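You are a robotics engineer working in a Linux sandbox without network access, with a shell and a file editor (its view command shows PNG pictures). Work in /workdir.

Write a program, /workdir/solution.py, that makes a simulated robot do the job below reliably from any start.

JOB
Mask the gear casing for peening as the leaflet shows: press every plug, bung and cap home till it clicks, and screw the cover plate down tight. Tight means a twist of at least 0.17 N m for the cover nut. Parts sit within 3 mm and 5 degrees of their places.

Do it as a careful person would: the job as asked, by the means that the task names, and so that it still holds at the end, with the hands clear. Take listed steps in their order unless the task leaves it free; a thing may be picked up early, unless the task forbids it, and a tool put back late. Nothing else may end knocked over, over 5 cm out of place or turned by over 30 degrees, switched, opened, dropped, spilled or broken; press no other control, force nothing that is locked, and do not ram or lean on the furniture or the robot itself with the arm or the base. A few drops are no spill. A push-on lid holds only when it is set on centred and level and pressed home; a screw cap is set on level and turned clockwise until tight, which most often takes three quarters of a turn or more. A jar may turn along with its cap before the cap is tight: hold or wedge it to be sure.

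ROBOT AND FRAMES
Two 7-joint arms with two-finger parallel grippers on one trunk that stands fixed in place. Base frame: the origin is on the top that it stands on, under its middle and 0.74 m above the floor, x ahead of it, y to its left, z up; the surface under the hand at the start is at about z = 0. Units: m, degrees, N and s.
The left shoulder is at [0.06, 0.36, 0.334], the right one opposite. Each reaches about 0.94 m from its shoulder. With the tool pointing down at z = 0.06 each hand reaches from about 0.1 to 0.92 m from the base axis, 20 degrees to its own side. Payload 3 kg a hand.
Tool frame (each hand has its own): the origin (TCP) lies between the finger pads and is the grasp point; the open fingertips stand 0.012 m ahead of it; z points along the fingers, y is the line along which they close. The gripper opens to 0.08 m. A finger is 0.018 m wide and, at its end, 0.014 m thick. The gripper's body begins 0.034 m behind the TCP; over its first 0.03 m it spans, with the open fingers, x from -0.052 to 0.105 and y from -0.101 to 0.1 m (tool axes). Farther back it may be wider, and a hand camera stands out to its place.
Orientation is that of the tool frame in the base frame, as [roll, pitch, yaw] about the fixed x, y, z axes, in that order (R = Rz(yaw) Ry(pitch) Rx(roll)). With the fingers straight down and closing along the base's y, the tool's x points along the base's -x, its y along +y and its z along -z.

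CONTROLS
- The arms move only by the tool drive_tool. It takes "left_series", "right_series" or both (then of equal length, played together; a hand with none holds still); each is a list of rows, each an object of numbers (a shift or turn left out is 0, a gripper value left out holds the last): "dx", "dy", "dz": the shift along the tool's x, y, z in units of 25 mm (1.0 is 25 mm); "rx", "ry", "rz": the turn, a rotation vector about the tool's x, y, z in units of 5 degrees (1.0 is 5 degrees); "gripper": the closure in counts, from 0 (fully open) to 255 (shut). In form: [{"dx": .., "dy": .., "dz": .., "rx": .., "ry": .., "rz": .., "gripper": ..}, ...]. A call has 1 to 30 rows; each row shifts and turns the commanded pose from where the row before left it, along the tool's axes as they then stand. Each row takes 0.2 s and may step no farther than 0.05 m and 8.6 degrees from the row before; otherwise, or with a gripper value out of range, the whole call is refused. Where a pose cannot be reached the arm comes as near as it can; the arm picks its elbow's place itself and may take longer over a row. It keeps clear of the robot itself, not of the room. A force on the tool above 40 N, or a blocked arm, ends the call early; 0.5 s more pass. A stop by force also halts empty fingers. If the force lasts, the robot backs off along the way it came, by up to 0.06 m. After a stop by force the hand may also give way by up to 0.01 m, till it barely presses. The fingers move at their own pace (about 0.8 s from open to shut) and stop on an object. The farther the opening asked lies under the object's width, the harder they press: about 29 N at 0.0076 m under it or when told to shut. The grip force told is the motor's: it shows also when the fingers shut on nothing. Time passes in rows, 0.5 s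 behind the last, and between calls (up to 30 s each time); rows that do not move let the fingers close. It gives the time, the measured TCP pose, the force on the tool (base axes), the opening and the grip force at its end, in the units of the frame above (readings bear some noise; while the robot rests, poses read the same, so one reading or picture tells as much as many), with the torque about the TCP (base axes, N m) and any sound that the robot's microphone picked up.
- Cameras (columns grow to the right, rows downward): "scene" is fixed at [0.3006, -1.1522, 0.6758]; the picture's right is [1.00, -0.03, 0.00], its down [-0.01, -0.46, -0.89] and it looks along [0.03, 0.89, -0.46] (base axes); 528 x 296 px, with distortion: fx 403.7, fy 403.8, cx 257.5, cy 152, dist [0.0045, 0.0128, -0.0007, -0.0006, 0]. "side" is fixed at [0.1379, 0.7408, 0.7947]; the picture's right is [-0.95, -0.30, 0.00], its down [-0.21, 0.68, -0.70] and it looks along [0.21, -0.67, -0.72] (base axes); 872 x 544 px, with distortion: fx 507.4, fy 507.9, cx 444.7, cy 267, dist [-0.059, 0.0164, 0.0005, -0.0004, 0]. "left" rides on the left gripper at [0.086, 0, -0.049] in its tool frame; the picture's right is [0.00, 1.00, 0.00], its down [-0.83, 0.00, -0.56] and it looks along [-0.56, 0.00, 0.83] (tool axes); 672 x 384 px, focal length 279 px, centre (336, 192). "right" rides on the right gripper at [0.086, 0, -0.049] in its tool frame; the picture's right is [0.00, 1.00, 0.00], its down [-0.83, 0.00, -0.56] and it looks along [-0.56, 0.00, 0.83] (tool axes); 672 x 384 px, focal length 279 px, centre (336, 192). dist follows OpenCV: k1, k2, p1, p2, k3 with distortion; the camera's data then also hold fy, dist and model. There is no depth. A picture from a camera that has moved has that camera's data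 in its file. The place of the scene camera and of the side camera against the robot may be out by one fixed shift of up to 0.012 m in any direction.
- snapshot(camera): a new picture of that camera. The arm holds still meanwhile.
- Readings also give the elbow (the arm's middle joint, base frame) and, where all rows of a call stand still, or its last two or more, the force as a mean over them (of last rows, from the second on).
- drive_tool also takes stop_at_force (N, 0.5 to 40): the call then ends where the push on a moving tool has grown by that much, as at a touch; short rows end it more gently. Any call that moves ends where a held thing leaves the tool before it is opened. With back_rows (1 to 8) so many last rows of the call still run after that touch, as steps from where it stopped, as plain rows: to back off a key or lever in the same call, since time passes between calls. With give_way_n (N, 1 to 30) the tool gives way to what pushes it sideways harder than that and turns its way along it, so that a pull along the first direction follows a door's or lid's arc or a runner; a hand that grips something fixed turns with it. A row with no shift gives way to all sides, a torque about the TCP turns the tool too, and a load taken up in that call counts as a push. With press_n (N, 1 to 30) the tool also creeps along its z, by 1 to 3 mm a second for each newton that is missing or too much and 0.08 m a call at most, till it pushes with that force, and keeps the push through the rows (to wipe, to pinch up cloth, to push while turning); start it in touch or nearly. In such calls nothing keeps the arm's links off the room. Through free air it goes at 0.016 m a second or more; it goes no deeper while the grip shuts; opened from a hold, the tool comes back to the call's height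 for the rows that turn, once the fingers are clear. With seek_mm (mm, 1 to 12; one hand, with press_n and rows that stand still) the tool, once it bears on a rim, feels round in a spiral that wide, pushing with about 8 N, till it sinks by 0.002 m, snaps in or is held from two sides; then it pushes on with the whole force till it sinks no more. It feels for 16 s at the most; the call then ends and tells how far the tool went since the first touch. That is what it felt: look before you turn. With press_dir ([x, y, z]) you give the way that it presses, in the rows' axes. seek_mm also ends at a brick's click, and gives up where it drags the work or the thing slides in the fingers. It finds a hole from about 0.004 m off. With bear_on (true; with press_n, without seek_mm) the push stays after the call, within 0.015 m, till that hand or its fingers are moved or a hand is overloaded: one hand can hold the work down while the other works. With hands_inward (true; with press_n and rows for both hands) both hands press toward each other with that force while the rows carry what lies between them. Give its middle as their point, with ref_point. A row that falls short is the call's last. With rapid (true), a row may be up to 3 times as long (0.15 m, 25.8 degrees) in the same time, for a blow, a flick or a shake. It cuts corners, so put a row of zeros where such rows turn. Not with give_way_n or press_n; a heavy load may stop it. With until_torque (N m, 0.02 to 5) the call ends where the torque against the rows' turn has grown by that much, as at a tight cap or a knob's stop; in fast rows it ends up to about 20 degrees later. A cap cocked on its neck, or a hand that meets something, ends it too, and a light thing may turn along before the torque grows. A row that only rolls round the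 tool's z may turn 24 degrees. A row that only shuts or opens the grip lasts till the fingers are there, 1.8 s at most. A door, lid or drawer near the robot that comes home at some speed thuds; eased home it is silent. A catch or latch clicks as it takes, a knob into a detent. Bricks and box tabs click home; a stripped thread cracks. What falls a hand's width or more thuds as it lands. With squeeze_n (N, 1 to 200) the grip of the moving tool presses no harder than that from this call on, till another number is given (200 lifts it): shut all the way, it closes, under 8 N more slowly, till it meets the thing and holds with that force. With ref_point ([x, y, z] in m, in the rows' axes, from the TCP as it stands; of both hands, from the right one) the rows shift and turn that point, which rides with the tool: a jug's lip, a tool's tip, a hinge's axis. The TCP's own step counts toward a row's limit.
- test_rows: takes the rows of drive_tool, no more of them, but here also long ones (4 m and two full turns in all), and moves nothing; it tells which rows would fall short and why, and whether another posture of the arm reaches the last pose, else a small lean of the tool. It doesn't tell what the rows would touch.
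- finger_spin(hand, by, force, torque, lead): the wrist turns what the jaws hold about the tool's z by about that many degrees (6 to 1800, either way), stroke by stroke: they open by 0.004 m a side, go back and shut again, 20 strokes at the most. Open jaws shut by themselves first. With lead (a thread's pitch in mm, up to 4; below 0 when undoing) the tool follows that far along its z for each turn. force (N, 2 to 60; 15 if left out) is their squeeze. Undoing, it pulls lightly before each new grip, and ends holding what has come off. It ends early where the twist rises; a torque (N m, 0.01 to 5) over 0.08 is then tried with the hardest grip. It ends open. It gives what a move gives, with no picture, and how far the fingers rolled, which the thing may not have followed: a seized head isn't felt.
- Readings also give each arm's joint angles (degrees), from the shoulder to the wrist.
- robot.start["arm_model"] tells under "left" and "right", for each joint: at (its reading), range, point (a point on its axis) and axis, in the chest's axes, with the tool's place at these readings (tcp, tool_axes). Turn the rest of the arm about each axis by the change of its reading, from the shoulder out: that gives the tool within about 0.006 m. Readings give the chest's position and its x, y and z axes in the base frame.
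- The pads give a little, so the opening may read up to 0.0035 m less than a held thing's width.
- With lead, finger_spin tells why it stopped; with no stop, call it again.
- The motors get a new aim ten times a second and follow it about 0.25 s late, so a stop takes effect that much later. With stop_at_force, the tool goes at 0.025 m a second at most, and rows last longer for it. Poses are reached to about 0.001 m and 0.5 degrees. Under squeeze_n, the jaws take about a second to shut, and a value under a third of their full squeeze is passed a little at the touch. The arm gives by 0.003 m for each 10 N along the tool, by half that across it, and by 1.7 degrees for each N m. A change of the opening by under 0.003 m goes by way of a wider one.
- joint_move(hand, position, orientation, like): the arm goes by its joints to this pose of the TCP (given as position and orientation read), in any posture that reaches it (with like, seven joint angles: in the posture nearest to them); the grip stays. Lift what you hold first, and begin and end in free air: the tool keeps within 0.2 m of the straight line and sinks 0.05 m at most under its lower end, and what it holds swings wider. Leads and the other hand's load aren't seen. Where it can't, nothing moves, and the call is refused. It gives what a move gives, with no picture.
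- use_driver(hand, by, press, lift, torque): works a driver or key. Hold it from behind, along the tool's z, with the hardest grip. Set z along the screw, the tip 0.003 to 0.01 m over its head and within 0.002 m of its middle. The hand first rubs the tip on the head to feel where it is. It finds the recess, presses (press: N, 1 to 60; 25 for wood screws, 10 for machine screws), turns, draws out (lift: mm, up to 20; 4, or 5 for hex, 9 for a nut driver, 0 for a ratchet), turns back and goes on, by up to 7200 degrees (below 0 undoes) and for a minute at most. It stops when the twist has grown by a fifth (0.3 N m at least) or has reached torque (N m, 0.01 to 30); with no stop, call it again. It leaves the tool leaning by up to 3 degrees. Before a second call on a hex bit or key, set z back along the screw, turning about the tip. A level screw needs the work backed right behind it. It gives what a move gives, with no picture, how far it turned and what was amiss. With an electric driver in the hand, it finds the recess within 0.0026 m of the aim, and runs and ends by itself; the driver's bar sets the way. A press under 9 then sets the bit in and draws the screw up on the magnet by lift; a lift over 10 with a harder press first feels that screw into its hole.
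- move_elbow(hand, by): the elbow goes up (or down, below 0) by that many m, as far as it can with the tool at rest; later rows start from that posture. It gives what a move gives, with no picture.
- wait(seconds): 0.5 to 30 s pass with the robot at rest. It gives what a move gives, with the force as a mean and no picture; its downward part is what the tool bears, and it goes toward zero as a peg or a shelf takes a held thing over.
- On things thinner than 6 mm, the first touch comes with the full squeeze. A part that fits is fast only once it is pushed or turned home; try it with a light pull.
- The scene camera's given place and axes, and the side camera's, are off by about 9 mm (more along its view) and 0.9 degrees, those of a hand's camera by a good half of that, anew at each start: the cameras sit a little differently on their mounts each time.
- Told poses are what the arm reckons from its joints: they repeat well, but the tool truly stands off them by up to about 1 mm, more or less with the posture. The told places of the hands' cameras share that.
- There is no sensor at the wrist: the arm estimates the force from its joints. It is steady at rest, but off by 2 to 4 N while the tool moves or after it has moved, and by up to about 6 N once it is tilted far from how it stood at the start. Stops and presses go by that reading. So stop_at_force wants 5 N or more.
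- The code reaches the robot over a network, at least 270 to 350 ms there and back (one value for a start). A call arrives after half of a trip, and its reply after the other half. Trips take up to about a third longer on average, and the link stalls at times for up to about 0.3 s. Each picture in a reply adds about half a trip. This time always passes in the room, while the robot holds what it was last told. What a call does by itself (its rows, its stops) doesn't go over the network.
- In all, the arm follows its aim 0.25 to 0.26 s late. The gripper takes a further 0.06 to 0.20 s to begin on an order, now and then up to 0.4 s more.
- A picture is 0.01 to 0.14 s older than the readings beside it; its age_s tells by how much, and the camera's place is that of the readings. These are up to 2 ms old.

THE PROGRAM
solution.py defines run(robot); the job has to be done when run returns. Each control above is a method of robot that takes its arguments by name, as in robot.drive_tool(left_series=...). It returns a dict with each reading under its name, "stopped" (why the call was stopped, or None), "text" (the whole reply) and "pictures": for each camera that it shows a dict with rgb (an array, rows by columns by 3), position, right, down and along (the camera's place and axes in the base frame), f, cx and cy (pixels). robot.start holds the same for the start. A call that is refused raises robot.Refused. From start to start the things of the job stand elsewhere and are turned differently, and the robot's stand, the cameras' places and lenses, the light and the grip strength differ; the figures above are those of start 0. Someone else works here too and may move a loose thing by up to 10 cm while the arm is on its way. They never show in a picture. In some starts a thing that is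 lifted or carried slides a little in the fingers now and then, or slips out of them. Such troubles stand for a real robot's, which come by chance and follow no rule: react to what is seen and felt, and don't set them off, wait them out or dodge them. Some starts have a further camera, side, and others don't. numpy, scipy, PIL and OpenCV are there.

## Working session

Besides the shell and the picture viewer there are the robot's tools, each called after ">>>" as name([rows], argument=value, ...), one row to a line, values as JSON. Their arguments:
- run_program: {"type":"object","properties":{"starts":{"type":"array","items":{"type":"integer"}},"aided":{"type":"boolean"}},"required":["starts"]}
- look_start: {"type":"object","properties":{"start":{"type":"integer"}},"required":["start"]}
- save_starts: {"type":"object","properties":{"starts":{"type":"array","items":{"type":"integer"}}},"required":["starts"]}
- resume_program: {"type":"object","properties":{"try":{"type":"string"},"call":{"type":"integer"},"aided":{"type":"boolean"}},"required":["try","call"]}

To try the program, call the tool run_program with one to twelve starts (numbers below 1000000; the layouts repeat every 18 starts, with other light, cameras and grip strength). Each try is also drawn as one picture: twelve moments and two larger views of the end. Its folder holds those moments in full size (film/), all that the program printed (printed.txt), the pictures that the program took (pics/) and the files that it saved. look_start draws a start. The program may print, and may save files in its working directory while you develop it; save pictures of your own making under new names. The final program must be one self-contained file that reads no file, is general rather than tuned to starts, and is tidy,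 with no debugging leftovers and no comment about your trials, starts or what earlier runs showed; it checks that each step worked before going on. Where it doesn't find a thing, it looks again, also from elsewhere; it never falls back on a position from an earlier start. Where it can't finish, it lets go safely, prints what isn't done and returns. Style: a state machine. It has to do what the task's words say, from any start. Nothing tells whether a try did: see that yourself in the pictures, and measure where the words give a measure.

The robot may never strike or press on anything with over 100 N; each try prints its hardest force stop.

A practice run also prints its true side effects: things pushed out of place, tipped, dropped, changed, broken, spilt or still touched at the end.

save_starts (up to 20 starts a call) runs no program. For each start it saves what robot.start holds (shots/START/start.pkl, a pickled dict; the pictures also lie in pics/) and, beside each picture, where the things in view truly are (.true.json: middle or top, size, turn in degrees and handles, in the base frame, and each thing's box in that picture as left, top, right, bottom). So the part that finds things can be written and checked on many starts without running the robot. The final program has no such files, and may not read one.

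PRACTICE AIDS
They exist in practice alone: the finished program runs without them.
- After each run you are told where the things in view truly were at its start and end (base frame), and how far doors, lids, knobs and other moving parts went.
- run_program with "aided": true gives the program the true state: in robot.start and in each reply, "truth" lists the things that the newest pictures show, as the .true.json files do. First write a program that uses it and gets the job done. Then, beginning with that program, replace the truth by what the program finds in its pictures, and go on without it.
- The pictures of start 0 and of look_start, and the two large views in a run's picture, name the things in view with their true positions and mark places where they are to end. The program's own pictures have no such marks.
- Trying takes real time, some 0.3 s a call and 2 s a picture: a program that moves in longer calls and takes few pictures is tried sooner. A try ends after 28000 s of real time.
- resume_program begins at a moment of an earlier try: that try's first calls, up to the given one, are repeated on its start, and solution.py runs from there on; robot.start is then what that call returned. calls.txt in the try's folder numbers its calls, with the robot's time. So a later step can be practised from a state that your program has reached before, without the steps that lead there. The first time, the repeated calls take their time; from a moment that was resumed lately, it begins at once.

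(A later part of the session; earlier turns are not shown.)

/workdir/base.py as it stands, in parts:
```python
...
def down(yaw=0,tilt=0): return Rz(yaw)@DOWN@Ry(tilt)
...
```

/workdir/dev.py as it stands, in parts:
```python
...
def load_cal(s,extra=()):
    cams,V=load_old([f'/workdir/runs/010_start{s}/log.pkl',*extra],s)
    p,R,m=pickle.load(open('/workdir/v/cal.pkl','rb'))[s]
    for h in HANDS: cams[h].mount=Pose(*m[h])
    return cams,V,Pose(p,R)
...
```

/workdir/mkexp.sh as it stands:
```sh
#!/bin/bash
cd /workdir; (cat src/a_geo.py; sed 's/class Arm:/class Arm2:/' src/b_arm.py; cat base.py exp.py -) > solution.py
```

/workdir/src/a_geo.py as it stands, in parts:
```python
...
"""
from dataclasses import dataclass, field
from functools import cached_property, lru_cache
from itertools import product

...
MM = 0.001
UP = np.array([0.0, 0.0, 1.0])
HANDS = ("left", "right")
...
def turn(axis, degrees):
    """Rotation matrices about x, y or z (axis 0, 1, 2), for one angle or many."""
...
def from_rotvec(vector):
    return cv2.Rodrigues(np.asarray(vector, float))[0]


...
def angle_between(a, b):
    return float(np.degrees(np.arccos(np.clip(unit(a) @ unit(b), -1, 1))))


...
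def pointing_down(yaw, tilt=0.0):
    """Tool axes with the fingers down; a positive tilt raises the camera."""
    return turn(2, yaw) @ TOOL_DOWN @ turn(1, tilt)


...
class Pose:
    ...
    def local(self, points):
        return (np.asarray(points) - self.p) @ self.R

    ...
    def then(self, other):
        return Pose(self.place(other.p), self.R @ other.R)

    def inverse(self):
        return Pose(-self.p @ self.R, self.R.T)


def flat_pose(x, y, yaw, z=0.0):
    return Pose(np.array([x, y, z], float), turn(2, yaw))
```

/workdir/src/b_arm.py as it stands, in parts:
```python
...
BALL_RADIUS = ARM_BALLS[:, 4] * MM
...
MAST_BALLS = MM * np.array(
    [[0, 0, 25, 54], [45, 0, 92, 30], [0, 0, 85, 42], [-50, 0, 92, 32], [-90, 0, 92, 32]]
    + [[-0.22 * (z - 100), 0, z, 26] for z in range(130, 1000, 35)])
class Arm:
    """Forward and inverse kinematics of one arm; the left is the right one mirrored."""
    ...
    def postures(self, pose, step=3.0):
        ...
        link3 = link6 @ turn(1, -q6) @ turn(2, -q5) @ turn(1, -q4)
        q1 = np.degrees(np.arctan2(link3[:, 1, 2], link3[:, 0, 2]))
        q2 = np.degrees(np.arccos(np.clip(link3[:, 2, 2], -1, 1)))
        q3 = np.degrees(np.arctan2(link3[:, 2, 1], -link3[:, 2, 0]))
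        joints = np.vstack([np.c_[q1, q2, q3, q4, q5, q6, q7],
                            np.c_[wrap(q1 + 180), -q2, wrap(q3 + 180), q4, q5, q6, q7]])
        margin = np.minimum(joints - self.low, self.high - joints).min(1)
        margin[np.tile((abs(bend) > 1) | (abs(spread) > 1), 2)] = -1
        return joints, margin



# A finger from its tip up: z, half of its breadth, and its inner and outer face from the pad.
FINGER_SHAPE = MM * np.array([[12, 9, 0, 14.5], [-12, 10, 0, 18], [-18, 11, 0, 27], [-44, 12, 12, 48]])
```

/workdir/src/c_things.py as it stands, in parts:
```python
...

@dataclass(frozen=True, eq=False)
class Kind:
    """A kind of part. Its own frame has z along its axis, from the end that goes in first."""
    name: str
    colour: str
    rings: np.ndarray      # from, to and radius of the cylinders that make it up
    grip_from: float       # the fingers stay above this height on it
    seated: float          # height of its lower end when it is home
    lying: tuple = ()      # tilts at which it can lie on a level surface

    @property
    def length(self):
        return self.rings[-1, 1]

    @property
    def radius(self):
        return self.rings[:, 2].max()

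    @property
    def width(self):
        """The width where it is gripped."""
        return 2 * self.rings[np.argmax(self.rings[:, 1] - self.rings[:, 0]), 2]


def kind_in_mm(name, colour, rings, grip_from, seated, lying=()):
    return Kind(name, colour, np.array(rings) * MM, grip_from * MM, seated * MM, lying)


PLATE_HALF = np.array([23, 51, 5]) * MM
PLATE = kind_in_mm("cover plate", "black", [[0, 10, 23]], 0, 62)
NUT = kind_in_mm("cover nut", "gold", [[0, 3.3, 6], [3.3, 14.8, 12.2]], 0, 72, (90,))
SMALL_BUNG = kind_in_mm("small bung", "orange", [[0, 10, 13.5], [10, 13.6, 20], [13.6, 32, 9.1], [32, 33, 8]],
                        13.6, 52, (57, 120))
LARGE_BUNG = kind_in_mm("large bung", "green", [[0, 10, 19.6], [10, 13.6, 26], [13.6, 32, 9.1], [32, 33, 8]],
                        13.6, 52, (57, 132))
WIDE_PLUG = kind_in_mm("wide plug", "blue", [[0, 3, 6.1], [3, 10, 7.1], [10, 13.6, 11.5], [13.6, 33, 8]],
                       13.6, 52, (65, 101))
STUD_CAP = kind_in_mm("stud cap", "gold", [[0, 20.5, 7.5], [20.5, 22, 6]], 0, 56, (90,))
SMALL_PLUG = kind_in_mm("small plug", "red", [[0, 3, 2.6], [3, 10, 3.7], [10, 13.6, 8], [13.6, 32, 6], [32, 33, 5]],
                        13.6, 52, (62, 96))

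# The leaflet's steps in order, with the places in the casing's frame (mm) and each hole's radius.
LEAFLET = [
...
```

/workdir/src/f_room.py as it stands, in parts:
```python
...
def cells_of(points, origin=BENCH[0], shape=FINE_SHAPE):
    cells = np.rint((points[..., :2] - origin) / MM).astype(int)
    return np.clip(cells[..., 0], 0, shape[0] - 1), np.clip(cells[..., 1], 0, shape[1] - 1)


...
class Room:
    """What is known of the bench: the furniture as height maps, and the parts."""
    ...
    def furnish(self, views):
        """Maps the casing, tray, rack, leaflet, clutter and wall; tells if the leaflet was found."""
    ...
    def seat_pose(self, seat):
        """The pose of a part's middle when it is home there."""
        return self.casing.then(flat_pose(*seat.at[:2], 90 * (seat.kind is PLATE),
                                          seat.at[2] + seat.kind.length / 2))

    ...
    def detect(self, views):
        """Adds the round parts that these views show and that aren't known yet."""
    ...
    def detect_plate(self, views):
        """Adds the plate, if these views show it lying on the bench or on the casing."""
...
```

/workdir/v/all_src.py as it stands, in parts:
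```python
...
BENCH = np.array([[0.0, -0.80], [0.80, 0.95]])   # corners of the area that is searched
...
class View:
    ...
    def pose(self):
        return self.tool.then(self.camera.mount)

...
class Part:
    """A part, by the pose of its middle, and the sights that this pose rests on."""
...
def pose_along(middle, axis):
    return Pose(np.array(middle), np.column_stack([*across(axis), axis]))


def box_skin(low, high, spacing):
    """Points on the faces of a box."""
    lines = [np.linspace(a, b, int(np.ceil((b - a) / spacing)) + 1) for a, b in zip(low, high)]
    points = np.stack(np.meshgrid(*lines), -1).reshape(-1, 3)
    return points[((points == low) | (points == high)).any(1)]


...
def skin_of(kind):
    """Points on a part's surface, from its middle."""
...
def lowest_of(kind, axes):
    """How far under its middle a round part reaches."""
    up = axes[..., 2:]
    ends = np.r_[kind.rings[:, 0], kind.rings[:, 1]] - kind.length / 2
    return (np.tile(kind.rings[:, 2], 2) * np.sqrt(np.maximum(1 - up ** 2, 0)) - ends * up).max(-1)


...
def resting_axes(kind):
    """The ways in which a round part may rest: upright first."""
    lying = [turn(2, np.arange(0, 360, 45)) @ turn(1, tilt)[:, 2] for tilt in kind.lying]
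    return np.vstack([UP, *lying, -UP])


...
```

View /workdir/v/m.png

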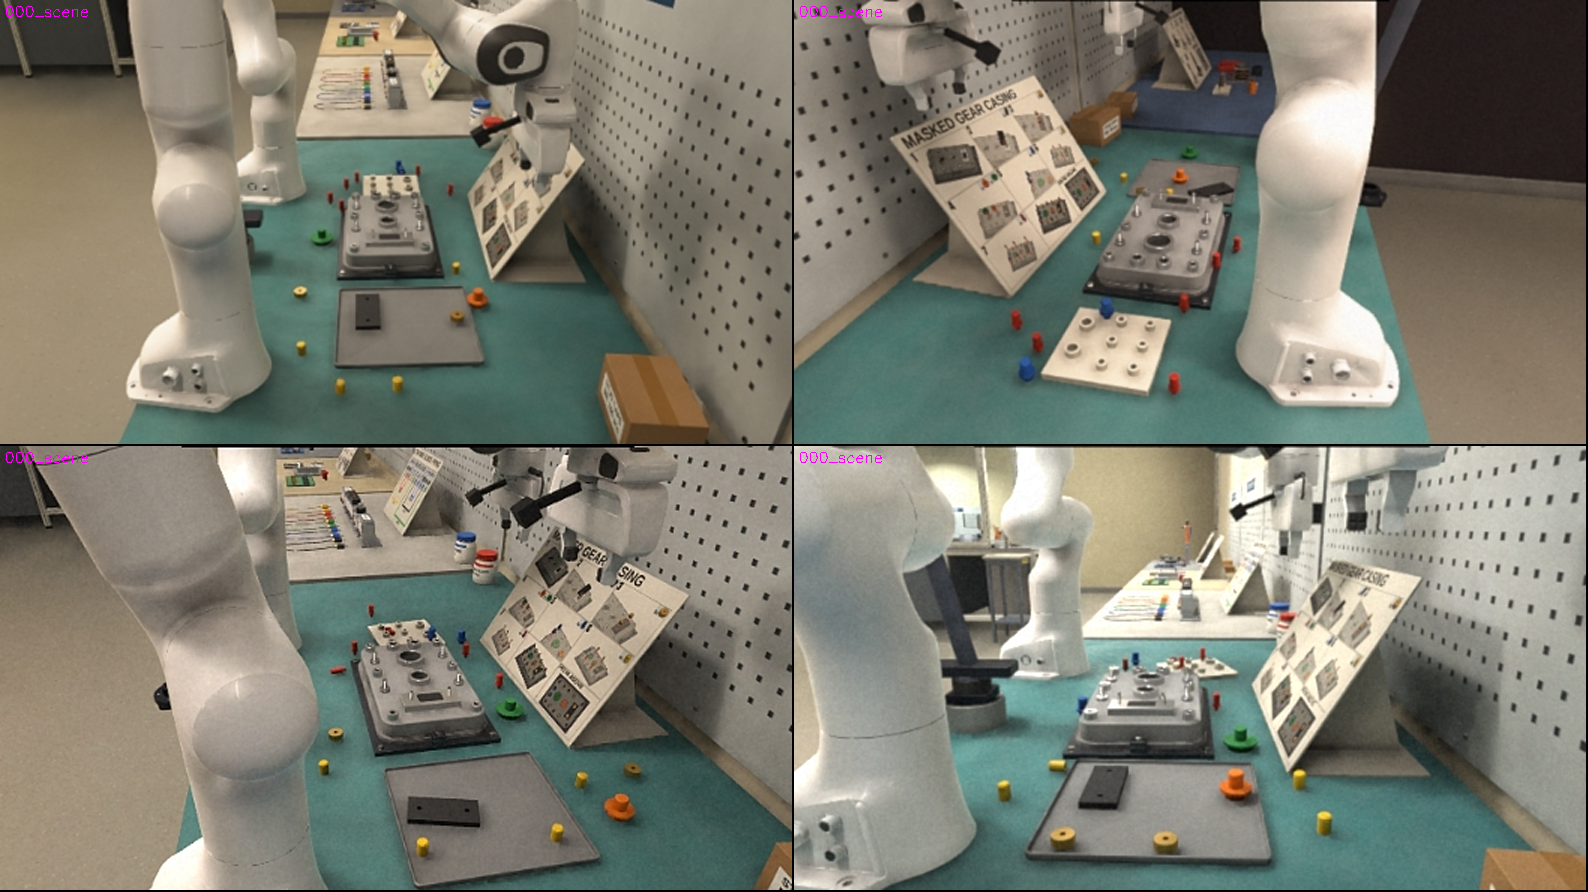

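```bash
cd /workdir && python3 - <<'E'
import re
def sub(f,a,b,n=1):
    s=open(f).read(); assert a in s,(f,a); open(f,'w').write(s.replace(a,b,n))
f='src/c_things.py'
s=open(f).read()
i=s.index('@dataclass(frozen=True, eq=False)'); j=s.index("# The leaflet's steps")
s=s[:i]+'''@dataclass(frozen=True, eq=False)
class Kind:
    """A kind of part. Its own frame has z along its axis, from the end that goes in first."""
    name: str
    colour: str
    rings: np.ndarray      # from, to and radius of the cylinders that make it up
    entry: float           # height of its lower end when it first meets its seat
    seated: float          # the same when it is home
    lying: tuple = ()      # tilts at which it can lie on a level surface

    @property
    def length(self):
        return self.rings[-1, 1]

    @property
    def radius(self):
        return self.rings[:, 2].max()

    @property
    def handle(self):
        """The cylinder that is gripped."""
        return self.rings[np.argmax(self.rings[:, 1] - self.rings[:, 0])]

    @property
    def width(self):
        return 2 * self.handle[2]


def kind_in_mm(name, colour, rings, entry, seated, lying=()):
    return Kind(name, colour, np.array(rings) * MM, entry * MM, seated * MM, lying)


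PLATE_HALF = np.array([23, 51, 5]) * MM
PLATE = kind_in_mm("cover plate", "black", [[0, 10, 23]], 82, 62)
NUT = kind_in_mm("cover nut", "gold", [[0, 3.3, 6], [3.3, 14.8, 12.2]], 82, 72, (90,))
SMALL_BUNG = kind_in_mm("small bung", "orange", [[0, 10, 13.5], [10, 13.6, 20], [13.6, 32, 9.1], [32, 33, 8]],
                        62, 52, (57, 120))
LARGE_BUNG = kind_in_mm("large bung", "green", [[0, 10, 19.6], [10, 13.6, 26], [13.6, 32, 9.1], [32, 33, 8]],
                        62, 52, (57, 132))
WIDE_PLUG = kind_in_mm("wide plug", "blue", [[0, 3, 6.1], [3, 10, 7.1], [10, 13.6, 11.5], [13.6, 33, 8]],
                       62, 52, (65, 101))
STUD_CAP = kind_in_mm("stud cap", "gold", [[0, 20.5, 7.5], [20.5, 22, 6]], 74, 56, (90,))
SMALL_PLUG = kind_in_mm("small plug", "red", [[0, 3, 2.6], [3, 10, 3.7], [10, 13.6, 8], [13.6, 32, 6], [32, 33, 5]],
                        62, 52, (62, 96))

'''+s[j:]
open(f,'w').write(s)
sub('src/b_arm.py','''        return joints, margin



# A finger''','''        return joints, margin


# A finger''')
s=open('src/b_arm.py').read().rstrip('\n')+'''
# The rest of the hand as boxes: its body, the block behind it, the camera and its bracket.
HAND_BOXES = MM * np.array([
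    [[-21, -103, -70], [21, 103, -37]], [[-30, -103, -103], [30, 103, -70]], [[-53, -18, -88], [-21, 18, -43]],
    [[72, -15, -90], [108, 15, -46]], [[30, -6, -105], [72, 6, -72]]])
'''
open('src/b_arm.py','w').write(s)
sub('src/a_geo.py','''def flat_pose(''','''def leaned(pose, middle, axis):
    """A pose moved to that middle, with its z turned onto that axis by the shortest way."""
    normal = np.cross(pose.R[:, 2], axis)
    angle = np.radians(angle_between(pose.R[:, 2], axis))
    return Pose(np.array(middle), from_rotvec(normal * angle / (np.linalg.norm(normal) + 1e-12)) @ pose.R)


def turn_between(a, b):
    """The angle between two orientations, or between many and one."""
    return np.degrees(np.arccos(np.clip(((a * b).sum((-1, -2)) - 1) / 2, -1, 1)))


def flat_pose(''')
E
cat > src/g_plan.py <<'E'


# --------------------------------------------------------------- planning

TRAVEL_HEIGHTS = (0.15, 0.21, 0.28)
PARKED = np.array([-55.0, -15, 0, 125, 0, 70, -20])
COLUMN, WRIST, PALM = slice(0, 7), slice(16, None), slice(25, None)   # groups of the arm's balls
SPACE_CELL = 10 * MM
PAD_HALF = np.array([8.5, 1, 11.5]) * MM
# From tight to roomy: play round the fingers and under them, round the body and under it,
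# and how much wider than the part the fingers open (mm); then the cost of having no more room.
PLAYS = ((0, 0.7, 4, 2, 8, 2.5), (2, 0.9, 5, 3, 10, 0.8), (3, 1.1, 7, 6, 14, 0.3), (6, 1.3, 10, 10, 18, 0.0))
BODY_SKIN = np.vstack([box_skin(low, high, 6 * MM) for low, high in HAND_BOXES])


def gaps(balls, radii, others, other_radii):
    """For each posture, the least gap between two sets of balls."""
    apart = np.linalg.norm(balls[:, :, None] - others[..., None, :, :], axis=-1)
    return (apart - radii[:, None] - other_radii).min((1, 2))


@lru_cache
def finger_skin(shut, wide):
    """Points round the space that the fingers sweep between two openings."""
    slices = []
    for z in np.arange(12, -38, -2) * MM:
        half, inner, outer = (np.interp(-z, -FINGER_SHAPE[:, 0], column) for column in FINGER_SHAPE.T[1:])
        points = box_skin(np.array([-half, shut / 2 + inner, z - MM]), np.array([half, wide / 2 + outer, z]), 2 * MM)
        rim = (abs(points[:, 0]) == half) | np.isin(points[:, 1], (points[:, 1].min(), points[:, 1].max()))
        slices.append(points[(points[:, 2] == z) & (rim | (not slices))])
    return np.vstack([np.vstack(slices) * [1, side, 1] for side in (-1, 1)])


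@dataclass
class Grip:
    """A way to hold a part: the tool's pose in the part's frame."""
    cost: float
    tilt: float
    tool: Pose


@lru_cache
def grips_of(kind):
    """The grips on a kind of part, the best first: straight, centred and along much of the handle."""
    low, high, _ = kind.handle - kind.length / 2
    line = np.outer(np.arange(low + MM / 4, high, MM / 2), UP)
    grips = []
    for tilt, side, rise in product(range(-70, 71, 7), np.arange(-12, 13, 1.5), np.arange(7.6, 30, 1.5)):
        tool = Pose(np.array([side * MM, 0, low + rise * MM]), pointing_down(0, tilt))
        held = (abs(tool.local(line)) < PAD_HALF).all(1).sum() / 2
        if held > 5:
            grips.append(Grip((tilt / 50) ** 2 + abs(tilt) / 100 + abs(side) / 12 + 14 / held, tilt, tool))
    return sorted(grips, key=lambda grip: grip.cost)


def spins_of(kind):
    """The turns about a part's axis in which it can be gripped."""
    return turn(2, (90, 270) if kind is PLATE else np.arange(0, 360, 15))


@dataclass
class Stance:
    """Where a hand works, how wide it opens there, and the posture above it from which it comes down."""
    cost: float
    tool: Pose
    opening: float
    above: np.ndarray


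@dataclass
class Plan:
    """How one part gets to a seat, or to a free spot if there is no seat."""
    cost: float
    hand: str
    part: Part
    seat: Seat
    target: Pose
    pick: Stance
    place: Stance


class Space:
    """The free space of the arms, over a height map; the arm that doesn't work stands parked."""

    def __init__(self, arms, heights):
        self.arms, self.heights = arms, heights
        step = round(SPACE_CELL / MM)
        coarse = heights.reshape(heights.shape[0] // step, step, -1, step).max((1, 3))
        self.distance = distance_transform_edt(np.arange(0, 0.7, SPACE_CELL) > coarse[..., None], SPACE_CELL)

    def clearance(self, hand, joints, other=PARKED, travelling=True):
        """For each posture, how much more room it leaves than it must."""
        arm, second = self.arms[hand], self.arms[HANDS[hand == "left"]]
        balls = arm.balls(joints)
        cells = (balls - np.r_[BENCH[0] + SPACE_CELL / 2, 0]) / SPACE_CELL
        room = map_coordinates(self.distance, cells.transpose(2, 0, 1), order=1, mode="nearest") - BALL_RADIUS
        room[:, PALM] = np.minimum(room, balls[..., 2] - BALL_RADIUS - 0.05)[:, PALM] - 0.015 if travelling else 1
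        fixed = np.vstack([arm.foot, MAST_BALLS, second.foot, np.c_[second.balls(other)[0], BALL_RADIUS]])
        return np.min([room[:, 8:].min(1) - 0.014,
                       gaps(balls[:, 8:], BALL_RADIUS[8:], fixed[:, :3], fixed[:, 3]) - 0.024,
                       gaps(balls[:, WRIST], BALL_RADIUS[WRIST], balls[:, COLUMN], BALL_RADIUS[COLUMN]) - 0.024], 0)

    def posture(self, hand, tool, near, travelling=True):
        """The most easy posture for a pose, and its cost; the posture is None if there is none."""
        joints, margin = self.arms[hand].postures(tool)
        costs = ((joints[:, 2] / 80) ** 2 + (joints[:, 4] / 90) ** 2 + np.maximum(20 - margin, 0) / 10
                 + np.maximum(25 - abs(joints[:, 5]), 0) / 15 + abs(joints - near).max(1) / 300)
        order = [i for i in costs.argsort() if margin[i] > 5]
        for first in range(0, len(order), 12):
            some = order[first:first + 12]
            spare = self.clearance(hand, joints[some], travelling=travelling)
            totals = np.where(spare > 0, costs[some] + np.maximum(0.025 - spare, 0) / 0.02, np.inf)
            if totals.min() < np.inf:
                return joints[some[totals.argmin()]], totals.min()
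        return None, np.inf

    def posture_above(self, hand, tool, near):
        """The posture at travelling height from which the hand can come straight down to a pose."""
        working, cost = self.posture(hand, tool, near, travelling=False)
        for height in TRAVEL_HEIGHTS if working is not None else ():
            joints, margin = self.arms[hand].postures(Pose(np.r_[tool.p[:2], height], tool.R))
            change = np.linalg.norm(joints - working, axis=1) + 1000 * (margin < 5)
            if change.min() < 60 and self.clearance(hand, joints[[change.argmin()]])[0] > 0:
                return joints[change.argmin()], cost + change.min() / 100
        return None, np.inf

    def route(self, hand, start, goal, other):
        """Postures that lead from one to another by straight moves of the joints, or None."""
        least = min(0.0, *self.clearance(hand, np.array([start, goal]), other)) - 0.004

        def free(a, b):
            way = np.linspace(a, b, int(abs(a - b).max() / 3) + 2)
            return all(self.clearance(hand, some, other).min() > least for some in (way[::5], way))

        if free(start, goal):
            return [goal]
        arm, random = self.arms[hand], np.random.default_rng(0)
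        for spread in (6, 12, 24, 40):
            stops = start + np.outer(random.random(120), goal - start) + random.normal(0, spread, (120, 7))
            stops = np.clip(stops, arm.low + 8, arm.high - 8)
            stops = stops[self.clearance(hand, stops, other) > 0.015]
            stops = sorted(stops, key=lambda stop: np.linalg.norm(stop - start) + np.linalg.norm(stop - goal))[:30]
            firsts = [stop for stop in stops if free(start, stop)]
            lasts = [stop for stop in stops if free(stop, goal)]
            for first, last in sorted(product(firsts, lasts), key=lambda pair: np.linalg.norm(pair[0] - pair[1]))[:40]:
                if free(first, last):
                    return [first, goal] if first is last else [first, last, goal]
        return None

    def viewpoints(self, point, joints):
        """A hand, and two of its postures from which its camera sees a point from different sides."""
        options = []
        for hand in HANDS:
            found = []
            for yaw, height in product(range(0, 360, 30), TRAVEL_HEIGHTS):
                back = 0.6 * (height - point[2]) - 0.06
                tool = Pose(np.r_[point[:2], height] - turn(2, yaw)[:, 0] * back, pointing_down(yaw))
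                posture, cost = self.posture(hand, tool, joints[hand])
                found.append((cost + 10 * height, yaw, posture))
            options += [(a[0] + b[0] + 2 * abs(np.cos(np.radians(a[1] - b[1]))), hand, [a[2], b[2]])
                        for a, b in combinations(found, 2) if a[1] != b[1]]
        cost, hand, postures = min(options, key=lambda option: option[0])
        return hand, postures if cost < np.inf else []


class Planner:
    """Chooses hand, grip and postures for one part."""

    def __init__(self, space, room, part, joints):
        self.space, self.room, self.part, self.joints = space, room, part, joints
        heights = room.heights(without=part)
        if part.kind is not PLATE:                      # the fingers must also miss its own flange
            skin = skin_of(part.kind)
            flange = part.pose.place(skin[np.hypot(skin[:, 0], skin[:, 1]) > part.kind.handle[2] + MM])
            np.maximum.at(heights, cells_of(flange), flange[:, 2])
        self.widened = [heights]
        for shape in (cv2.MORPH_RECT, cv2.MORPH_CROSS) * 5:
            self.widened.append(cv2.dilate(self.widened[-1], cv2.getStructuringElement(shape, (3, 3))))
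        self._postures = {}

    def play(self, positions, rotations):
        """For poses of the tool, which of PLAYS it has on its way straight down to them; -1 if none."""
        width = self.part.kind.width
        levels, alive = np.full(len(positions), -1), np.nonzero(rotations[:, 2, 2] < -0.3)[0]
        for level, (beside, under, around, below, wider, _) in enumerate(PLAYS):
            fingers = finger_skin(width, width + wider * MM)
            for skin, play, drop in ((fingers[::23], beside, under), (fingers, beside, under),
                                     (BODY_SKIN, around, below)):
                points = skin @ rotations[alive].transpose(0, 2, 1) + positions[alive, None]
                alive = alive[(points[..., 2] - self.widened[play][cells_of(points)]).min(1) > drop * MM]
                if not len(alive):
                    return levels
            levels[alive] = level
        return levels

    def tools(self, pose, grip, like=None):
        """The tool's poses round a part that have play, with that play; only near `like`, if given."""
        frames = pose.R @ spins_of(self.part.kind)
        positions, rotations = frames @ grip.tool.p + pose.p, frames @ grip.tool.R
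        if like is not None:
            alike = turn_between(rotations, like.R) < 17
            positions, rotations = positions[alike], rotations[alike]
        return [(Pose(position, rotation), PLAYS[level]) for position, rotation, level
                in zip(positions, rotations, self.play(positions, rotations)) if level >= 0]

    def stance(self, hand, pose, tools):
        """The best stance of a hand among those poses round a part, or None."""
        best = None
        for tool, (*_, wider, cost) in sorted(tools, key=lambda option: option[1][-1]):
            if best and cost > best.cost:
                break
            key = hand, *np.rint(pose.p / MM), *np.rint(tool.R.ravel() * 20)
            if key not in self._postures:
                self._postures[key] = self.space.posture_above(hand, tool, self.joints[hand])
            above, effort = self._postures[key]
            if above is not None and (not best or cost + effort < best.cost):
                best = Stance(cost + effort, tool, self.part.kind.width + wider * MM, above)
        return best

    def plan(self, targets, hands=HANDS, like=None):
        """The best plan to bring the part to one of the targets (seat, pose, cost), or None."""
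        best, settled, tried = None, np.inf, Counter()
        for grip in grips_of(self.part.kind):
            if grip.cost > settled:
                break
            picks = self.tools(self.part.pose, grip, like) if tried[grip.tilt] < 8 else []
            stances = {hand: pick for hand in hands if (pick := self.stance(hand, self.part.pose, picks))}
            tried[grip.tilt] += bool(stances)
            for seat, target, extra in targets if stances else ():
                bound = best.cost - grip.cost - extra if best else np.inf
                places = self.tools(target, grip) if min(pick.cost for pick in stances.values()) < bound else []
                for hand, pick in stances.items():
                    place = self.stance(hand, target, places) if pick.cost < bound else None
                    if place and (not best or grip.cost + extra + pick.cost + place.cost < best.cost):
                        best = Plan(grip.cost + extra + pick.cost + place.cost, hand, self.part, seat, target,
                                    pick, place)
                        settled = grip.cost + max(0.0, best.cost - grip.cost - extra - 1.0) / 2 + extra
        return best

    def free_spots(self):
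        """Targets on open stretches of the mat: the part upright, or else less tilted than it is."""
        kind = self.part.kind
        taken = (self.space.heights[::10, ::10] > 0) | self.room.barred[::10, ::10]
        open_by = distance_transform_edt(~taken) * 10 * MM
        x, y = np.meshgrid(*(BENCH[0, i] + np.arange(taken.shape[i]) * 10 * MM for i in (0, 1)), indexing="ij")
        targets = []
        for side in (-1, 1):
            worth = np.minimum(open_by, 0.09) - 0.25 * np.hypot(x - 0.42, (y - 0.25 * side) / 2)
            cell = np.unravel_index(worth.argmax(), worth.shape)
            axes = [axis for axis in resting_axes(kind)
                    if axis[2] == 1 or angle_between(axis, UP) < self.part.tilt - 25]
            for axis in axes:
                middle = np.array([x[cell], y[cell], lowest_of(kind, axis) + 0.5 * MM])
                targets.append((None, pose_along(middle, axis), angle_between(axis, UP) / 30))
        return targets
E
sed -i 's/^from itertools import product/from itertools import combinations, product/; s/^from dataclasses import/from collections import Counter\nfrom dataclasses import/' src/a_geo.py
cat > t7.py <<'E'
from dev import *
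import os
def room_of(s):
    f=f'v/room{s}.pkl'
    cams,V,c=load_cal(s); r=Room(); r.casing=c
    r.furnish(V); r.detect(V); r.detect_plate(V); return r
for s in map(int,sys.argv[1:]):
    st=pickle.load(open(f'shots/{s}/start.pkl','rb'))
    arms={h:Arm(h,st['arm_model'][h],np.array(st['chest position'])) for h in HANDS}
    r=room_of(s); J={h:PARKED for h in HANDS}
    print('start',s)
    for seat0 in r.seats:
        seats=[x for x in r.seats if x.kind is seat0.kind and not x.done]
        parts=sorted([p for p in r.loose if p.kind is seat0.kind],key=lambda p:-p.tilt)
        t=time.time(); sp=Space(arms,r.heights()); pl=None
        for p in parts:
            P=Planner(sp,r,p,J); pl=P.plan([(x,r.seat_pose(x),0) for x in seats])
            if pl: break
            pl2=P.plan(P.free_spots())
            print('   no plan',p.kind.name,np.round(p.pose.p*1000),round(p.tilt),'relay',pl2 and (pl2.cost,pl2.target.p))
        if not pl: continue
        g=p.pose.inverse().then(pl.pick.tool); t1=time.time()
        rt=[sp.route(pl.hand,a,b,PARKED) for a,b in((J[pl.hand],pl.pick.above),(pl.pick.above,pl.place.above))]
        print(f"{p.kind.name:11s}",np.round(p.pose.p*1000),'t%3.0f'%p.tilt,pl.hand[0],'c%.1f %.1f %.1f'%(pl.cost,pl.pick.cost,pl.place.cost),'th%.0f'%angle_between(-g.R[:,2],UP),'o%.1f z%.1f'%(np.hypot(*g.p[:2])*1000,(g.p[2]+p.kind.length/2)*1000),'w%.0f'%((pl.pick.opening-p.kind.width)*1000),np.round(pl.pick.above).astype(int),np.round(pl.place.above).astype(int),[x and len(x) for x in rt],'%.1fs %.1f'%(t1-t,time.time()-t1))
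        pl.seat.done=True; r.loose.remove(p); r.fitted.append(Part(p.kind,pl.target))
        J={h:pl.place.above if h==pl.hand else PARKED for h in HANDS}
E
sed -i '/print("plate"/d' src/f_room.py; python3 t7.py 0 13
```

```text
start 0
cover plate [ 292. -215.    9.] t  1 l c3.5 0.9 0.8 th0 o0.0 z13.6 w14 [ 60  26   9 111  -6  44 -18] [ 32   6  22 142  -4  32  57] [1, 1] 0.3s 0.0
cover nut   [ 160. -150.    8.] t  1 l c2.3 0.8 0.3 th0 o0.0 z13.9 w18 [ 40  15  38 133 -16  37  15] [ 34   9  17 138  -5  33  54] [1, 1] 0.6s 0.0
cover nut   [ 455. -245.   11.] t  0 l c2.1 0.4 0.5 th0 o0.0 z13.9 w18 [57 42  0 83  0 55 42] [ 62   3  -4 146   0  31  87] [1, 1] 0.2s 0.0
small bung  [ 502. -189.   16.] t  1 l c2.0 0.4 0.8 th0 o0.0 z27.2 w18 [53 39 -2 89  1 52 36] [ 57  -3 -10 154  -1  29  78] [1, 1] 0.4s 0.0
large bung  [190.  70.  16.] t  1 r c2.9 1.6 0.5 th0 o0.0 z27.2 w18 [ 67   2   7 147  -2  31  90] [  54   19    7  123   -3   38 -132] [1, 1] 1.6s 0.0
wide plug   [394. 454.  13.] t 72 l c7.2 3.2 0.6 th63 o4.5 z28.7 w8 [ -36   -6   17  154    9   48 -108] [ -2  12   8 142  43  80  21] [1, 1] 1.1s 0.0
wide plug   [388. 483.  17.] t  3 l c2.4 0.5 0.4 th28 o0.0 z30.2 w18 [-18  -8  -3 145   0  69  -6] [ 33  -6  -4 154   7  59   9] [1, 1] 3.1s 0.0
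stud cap    [ 337. -415.   11.] t  1 l c3.0 0.9 1.0 th14 o0.0 z16.6 w18 [  65   51   13   53  -18   64 -147] [ 45  12  -3 131   4  51   9] [1, 1] 6.1s 0.0
stud cap    [477. -73.  11.] t  1 l c2.5 0.3 1.1 th14 o0.0 z16.6 w18 [ 38  27   6 108   8  55  39] [ 28   2   5 144  -4  47  -9] [1, 1] 2.2s 0.0
stud cap    [ 246. -418.   11.] t  1 l c3.4 0.7 1.1 th35 o0.0 z16.6 w18 [51 63 34 61  7 56 93] [ 44   8   5 138  20  66  21] [1, 1] 7.6s 0.0
stud cap    [ 178. -322.   11.] t  0 l c6.3 2.8 1.8 th28 o0.0 z21.1 w10 [ 24  56  60 104 -36  33 -42] [  54   -6  -11  155    6   59 -171] [2, 2] 17.1s 0.2
small plug  [515. 309.  16.] t  0 r c2.0 0.6 0.5 th7 o0.0 z28.7 w18 [55 61  3 51 -8 63 45] [  35   20   16  122    2   40 -102] [3, 1] 1.3s 0.1
small plug  [232. 203.  26.] t  0 r c2.1 1.1 0.2 th0 o0.0 z27.2 w14 [ 76  21  -3 119   2  39  72] [ 53  31   5 102  -4  47 -90] [1, 1] 0.5s 0.0
small plug  [201. 272.  16.] t  0 r c2.1 0.7 0.2 th14 o0.0 z28.7 w14 [ 43  36  35 105  -7  46 -87] [  54   23   13  116   13   44 -108] [1, 1] 1.1s 0.0
small plug  [268. 404.  16.] t  0 r c2.8 1.1 0.3 th21 o0.0 z30.2 w18 [ 42  59  49  68 -25  57 -54] [  37   14   24  131   17   48 -132] [2, 1] 3.3s 0.1
small plug  [441. 446.  16.] t  0 l c2.3 0.7 0.4 th14 o0.0 z28.7 w14 [-23  -1   9 149   5  46  12] [ 37  21  12 118   4  53  30] [1, 1] 1.4s 0.0
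small plug  [240. 361.  16.] t  0 r c3.1 0.6 0.6 th35 o0.0 z31.7 w18 [55 61 25 57 12 78 66] [ 47   6  15 140 -18  67 -15] [2, 1] 5.6s 0.1
start 13
   no plan cover plate [162. 129.   3.] 2 relay None
cover nut   [ 283. -274.    8.] t  1 l c3.2 0.9 0.7 th7 o3.0 z15.4 w14 [ 60  32  11 104  -4  39 -18] [  32   -8    8  147   10   45 -132] [1, 1] 1.3s 0.0
cover nut   [ 395. -327.    8.] t  1 l c2.3 0.4 0.5 th7 o0.0 z15.4 w18 [ 62  49   1  72   5  55 -60] [  48   -6    0  156    1   37 -177] [1, 1] 0.9s 0.0
small bung  [151. -65.  14.] t  1 l c2.1 0.5 0.5 th14 o0.0 z30.2 w18 [  61    5   15  141    9   46 -156] [  38   -7   -2  156   -3   45 -186] [1, 1] 2.0s 0.0
large bung  [500. 107.  16.] t  1 r c2.2 0.8 0.5 th0 o0.0 z27.2 w14 [ 35  29  12 106  -7  45  51] [ 62  32   3 102  -2  47  96] [1, 1] 0.4s 0.0
wide plug   [401. 357.  17.] t  1 r c1.8 0.8 0.2 th0 o0.0 z28.7 w14 [62 60  4 52 -4 67  6] [64 43  2 82 -2 55 96] [1, 1] 0.4s 0.0
wide plug   [204. 278.  15.] t  1 r c5.0 3.0 0.2 th14 o0.0 z36.2 w10 [  27   42   52  111  -43   34 -183] [53 42 16 86  4 56 78] [2, 1] 8.0s 0.2
stud cap    [ 511. -232.    7.] t 90 l c6.6 0.6 1.4 th70 o9.0 z16.6 w18 [ 61  43  -7  86 -19  43  75] [ 31  40   7  97 -10 113  -3] [2, 1] 1.1s 0.1
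stud cap    [508.  17.  11.] t  1 r c2.6 0.5 1.3 th0 o0.0 z15.1 w18 [ 32  21   8 120  -3  40  27] [ 54  38   7  91  -6  51 -87] [1, 1] 3.1s 0.0
stud cap    [583.   2.  11.] t  0 r c2.6 0.7 1.0 th7 o0.0 z15.1 w18 [ 61  29 -28 113  25  36 -27] [ 56  30  15 106   0  46 -96] [2, 1] 1.5s 0.1
stud cap    [ 346. -128.   14.] t  0 r c2.9 0.7 1.1 th14 o0.0 z16.6 w18 [  16   -5   24  152    1   46 -186] [  53   16   11  128   16   41 -114] [1, 1] 2.6s 0.0
small plug  [314. 587.  18.] t  1 l c2.2 0.4 0.4 th21 o0.0 z30.2 w18 [-37  -5  -4 153  -5  52  -6] [  6  -2   7 149  -7  53 -12] [1, 1] 4.4s 0.0
small plug  [236. 407.  17.] t  0 r c3.4 1.1 0.4 th35 o0.0 z33.2 w18 [ 41  60  49  68  -7  57 102] [ 37  32  10 100   4  82  15] [2, 1] 8.4s 0.1
small plug  [486. 289.  17.] t  0 r c2.2 1.1 0.2 th0 o0.0 z27.2 w14 [  56   55    1   61   -1   64 -168] [ 58  31   0 103   0  46  57] [1, 1] 0.7s 0.0
small plug  [272. 499.  18.] t  0 l c3.0 0.7 0.5 th35 o0.0 z30.2 w18 [-24  -9  -9 158  -3  65   0] [ 45  10  12 135  -4  71   0] [1, 1] 6.1s 0.0
small plug  [507. 476.  18.] t  0 l c3.2 0.9 0.5 th35 o0.0 z30.2 w18 [-37   9  13 139  46  49  45] [ 41  -7   3 157  -9  65  -9] [1, 1] 4.7s 0.0
small plug  [515. 337.  17.] t  0 r c2.6 0.6 0.7 th21 o0.0 z30.2 w18 [  64   57   -9   63   -5   42 -147] [40 41 33 97  0 45 96] [3, 2] 1.7s 0.4
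```

```bash
cd /workdir && cat > ed.py <<'E'
def sub(f,a,b,n=1):
    f='/workdir/src/'+f
    s=open(f).read(); assert a in s,(f,a); open(f,'w').write(s.replace(a,b,n))
def cut(f,a,z,b):
    """replace from start of a up to start of z"""
    f='/workdir/src/'+f
    s=open(f).read(); i=s.index(a); j=len(s) if z is None else s.index(z,i); open(f,'w').write(s[:i]+b+s[j:])
E
python3 - <<'E'
from ed import *
sub('g_plan.py','Grip((tilt / 50) ** 2 + abs(tilt) / 100 + abs(side) / 12 + 14 / held, tilt, tool))','Grip((tilt / 55) ** 2 + 0.6 * bool(tilt) + abs(side) / 10 + 14 / held, tilt, tool))')
sub('g_plan.py','''+ np.maximum(25 - abs(joints[:, 5]), 0) / 15 + abs(joints - near).max(1) / 300)''','''+ np.maximum(25 - abs(joints[:, 5]), 0) / 15 + np.maximum(100 - joints[:, 3], 0) / 50
                 + abs(joints - near).max(1) / 400)''')
sub('g_plan.py','''            if best and cost > best.cost:
                break
            key''','''            if best and cost + 0.25 > best.cost:
                break
            key''')
E
grep -A3 -- "--- 13" all.txt | head -4; python3 -m cProfile -s cumtime t7.py 0 2>&1 | head -60 | cut -c1-200
```

```text
--- 13 [0.5241, 0.335, 0.2891] [180.0, -0.1, -180.0] [0.6406, -0.1663, 0.2843] [-180.0, 0.0, -179.9] [0.0001, 0.0001, 0.3341]
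   cover nut [0.393, -0.328, 0.008]  70.0 0 [0.0, 0.015] 
   cover plate [0.161, 0.126, 0.005]  177.0 0 [0.0, 0.01] 
   large bung [0.498, 0.105, 0.017]  165.0 0 [0.0, 0.033] 
start 0
cover plate [ 292. -215.    9.] t  1 l c3.3 0.8 0.7 th0 o0.0 z13.6 w14 [ 60  26   9 111  -6  44 -18] [ 32   6  22 142  -4  32  57] [1, 1] 0.4s 0.0
cover nut   [ 160. -150.    8.] t  1 l c2.3 0.8 0.2 th0 o0.0 z13.9 w18 [ 40  15  38 133 -16  37  15] [ 34   9  17 138  -5  33  54] [1, 1] 0.6s 0.0
cover nut   [ 455. -245.   11.] t  0 l c2.4 0.7 0.5 th0 o0.0 z13.9 w18 [57 42  0 83  0 55 42] [ 62   3  -4 146   0  31  87] [1, 1] 0.3s 0.0
small bung  [ 502. -189.   16.] t  1 l c2.2 0.6 0.8 th0 o0.0 z27.2 w18 [53 39 -2 89  1 52 51] [ 57  -3 -10 154  -1  29  78] [1, 1] 0.6s 0.0
large bung  [190.  70.  16.] t  1 r c2.7 1.5 0.4 th0 o0.0 z27.2 w18 [ 67   2   7 147  -2  31  90] [ 54  19   7 123  -3  38 -57] [1, 1] 0.6s 0.0
wide plug   [394. 454.  13.] t 72 l c6.9 3.1 0.6 th63 o4.5 z28.7 w8 [ -36   -6   17  154    9   48 -108] [ -2  12   8 142  43  80  21] [1, 1] 1.1s 0.0
wide plug   [388. 483.  17.] t  3 l c2.6 0.5 0.3 th28 o0.0 z30.2 w18 [-15  -2  -1 150 -14  55 -21] [ 33  -6  -4 154   7  59   9] [1, 1] 3.0s 0.0
stud cap    [ 337. -415.   11.] t  1 r c3.5 0.5 1.2 th35 o0.0 z18.1 w18 [-12  -5  -3 154   8  65   9] [ 35  30  12 103   4  81  15] [1, 1] 9.0s 0.0
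stud cap    [477. -73.  11.] t  1 r c2.9 0.4 1.0 th14 o0.0 z16.6 w18 [ 28  14   4 128   8  50  27] [ 50  28   3 106  12  55  45] [1, 1] 2.2s 0.0
stud cap    [ 246. -418.   11.] t  1 r c4.4 1.2 1.0 th42 o0.0 z18.1 w18 [-15 -12  -2 164  -2  71   0] [ 55  23   7 115  -1  84   3] [1, 1] 9.9s 0.0
   no plan stud cap [ 178. -322.   11.] 0 relay None
small plug  [515. 309.  16.] t  0 l c2.6 0.7 0.4 th7 o0.0 z28.7 w18 [-16   6  22 142 -10  39 -30] [ 42  17   7 124   5  43  45] [1, 1] 2.5s 0.0
small plug  [232. 203.  26.] t  0 r c1.7 0.5 0.4 th0 o0.0 z27.2 w18 [ 68  21   5 119  -3  39  75] [ 53  31   5 102  -4  47 -45] [1, 1] 0.5s 0.0
small plug  [201. 272.  16.] t  0 r c2.6 0.8 0.3 th14 o0.0 z28.7 w14 [ 43  36  35 105  -7  46 -87] [ 56  21  12 122  16  33 -81] [1, 1] 1.7s 0.0
small plug  [268. 404.  16.] t  0 l c3.5 1.0 0.3 th42 o0.0 z30.2 w18 [-19 -10   1 162   8  70   6] [ 20  22  13 117   7  81  15] [1, 1] 5.8s 0.0
small plug  [441. 446.  16.] t  0 l c2.6 0.7 0.3 th14 o0.0 z28.7 w14 [-23  -1   9 149   5  46  12] [ 56   8   5 137  13  46  36] [1, 1] 1.5s 0.0
small plug  [240. 361.  16.] t  0 r c3.3 1.1 0.4 th35 o0.0 z30.2 w18 [42 52 37 84  9 47 90] [ 56  26   9 109  -1  80   6] [2, 1] 5.1s 0.1
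         12756265 function calls (12738864 primitive calls) in 95.592 seconds

   Ordered by: cumulative time

   ncalls  tottime  percall  cumtime  percall filename:lineno(function)
    537/1    0.007    0.000   95.619   95.619 {built-in method builtins.exec}
        1    0.012    0.012   95.619   95.619 t7.py:1(<module>)
       18    0.159    0.009   83.302    4.628 all_src.py:1290(plan)
    14669    0.511    0.000   62.898    0.004 all_src.py:1266(tools)
    14669   32.819    0.002   62.073    0.004 all_src.py:1251(play)
    61484   22.241    0.000   28.697    0.000 all_src.py:777(cells_of)
    30834    1.195    0.000   19.224    0.001 all_src.py:1276(stance)
     7030    0.190    0.000   17.873    0.003 all_src.py:1187(posture_above)
     7030    0.823    0.000   11.748    0.002 all_src.py:1172(posture)
        1    0.000    0.000    9.126    9.126 t7.py:3(room_of)
    12140    0.328    0.000    9.022    0.001 all_src.py:1160(clearance)
    15285    2.383    0.000    7.364    0.000 all_src.py:181(postures)
        1    0.002    0.002    5.333    5.333 all_src.py:1014(detect)
   235832    0.169    0.000    5.194    0.000 fromnumeric.py:51(_wrapfunc)
   184264    0.239    0.000    5.044    0.000 fromnumeric.py:2241(clip)
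   168868    0.084    0.000    4.572    0.000 {method 'clip' of 'numpy.ndarray' objects}
   184264    4.312    0.000    4.536    0.000 _methods.py:98(_clip)
    24280    1.676    0.000    4.000    0.000 all_src.py:175(balls)
   337036    3.714    0.000    3.714    0.000 {method 'reduce' of 'numpy.ufunc' objects}
       29    0.003    0.000    3.559    0.123 all_src.py:980(_candidate)
    24280    1.449    0.000    3.305    0.000 all_src.py:1085(gaps)
        6    0.043    0.007    3.053    0.509 all_src.py:536(search)
      226    2.982    0.013    2.982    0.013 {filter2D}
   337973    2.657    0.000    2.910    0.000 all_src.py:28(turn)
       92    0.003    0.000    2.380    0.026 {built-in method builtins.sum}
   106287    1.056    0.000    2.350    0.000 _linalg.py:2623(norm)
       88    0.001    0.000    2.265    0.026 all_src.py:932(match)
      792    0.002    0.000    2.263    0.003 all_src.py:934(<genexpr>)
      704    0.040    0.000    2.261    0.003 all_src.py:914(overlap)
      904    0.564    0.001    2.245    0.002 all_src.py:892(_usable)
   194240    0.796    0.000    2.206    0.000 all_src.py:158(_frames)
       72    0.004    0.000    2.191    0.030 __init__.py:1(<module>)
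        1    0.002    0.002    2.169    2.169 all_src.py:826(furnish)
    86921    2.137    0.000    2.137    0.000 {method 'astype' of 'numpy.ndarray' objects}
      496    0.012    0.000    1.827    0.004 all_src.py:906(sight)
    64335    1.274    0.000    1.792    0.000 _index_tricks_impl.py:344(__getitem__)
        3    0.000    0.000    1.701    0.567 all_src.py:798(find_outline)
```

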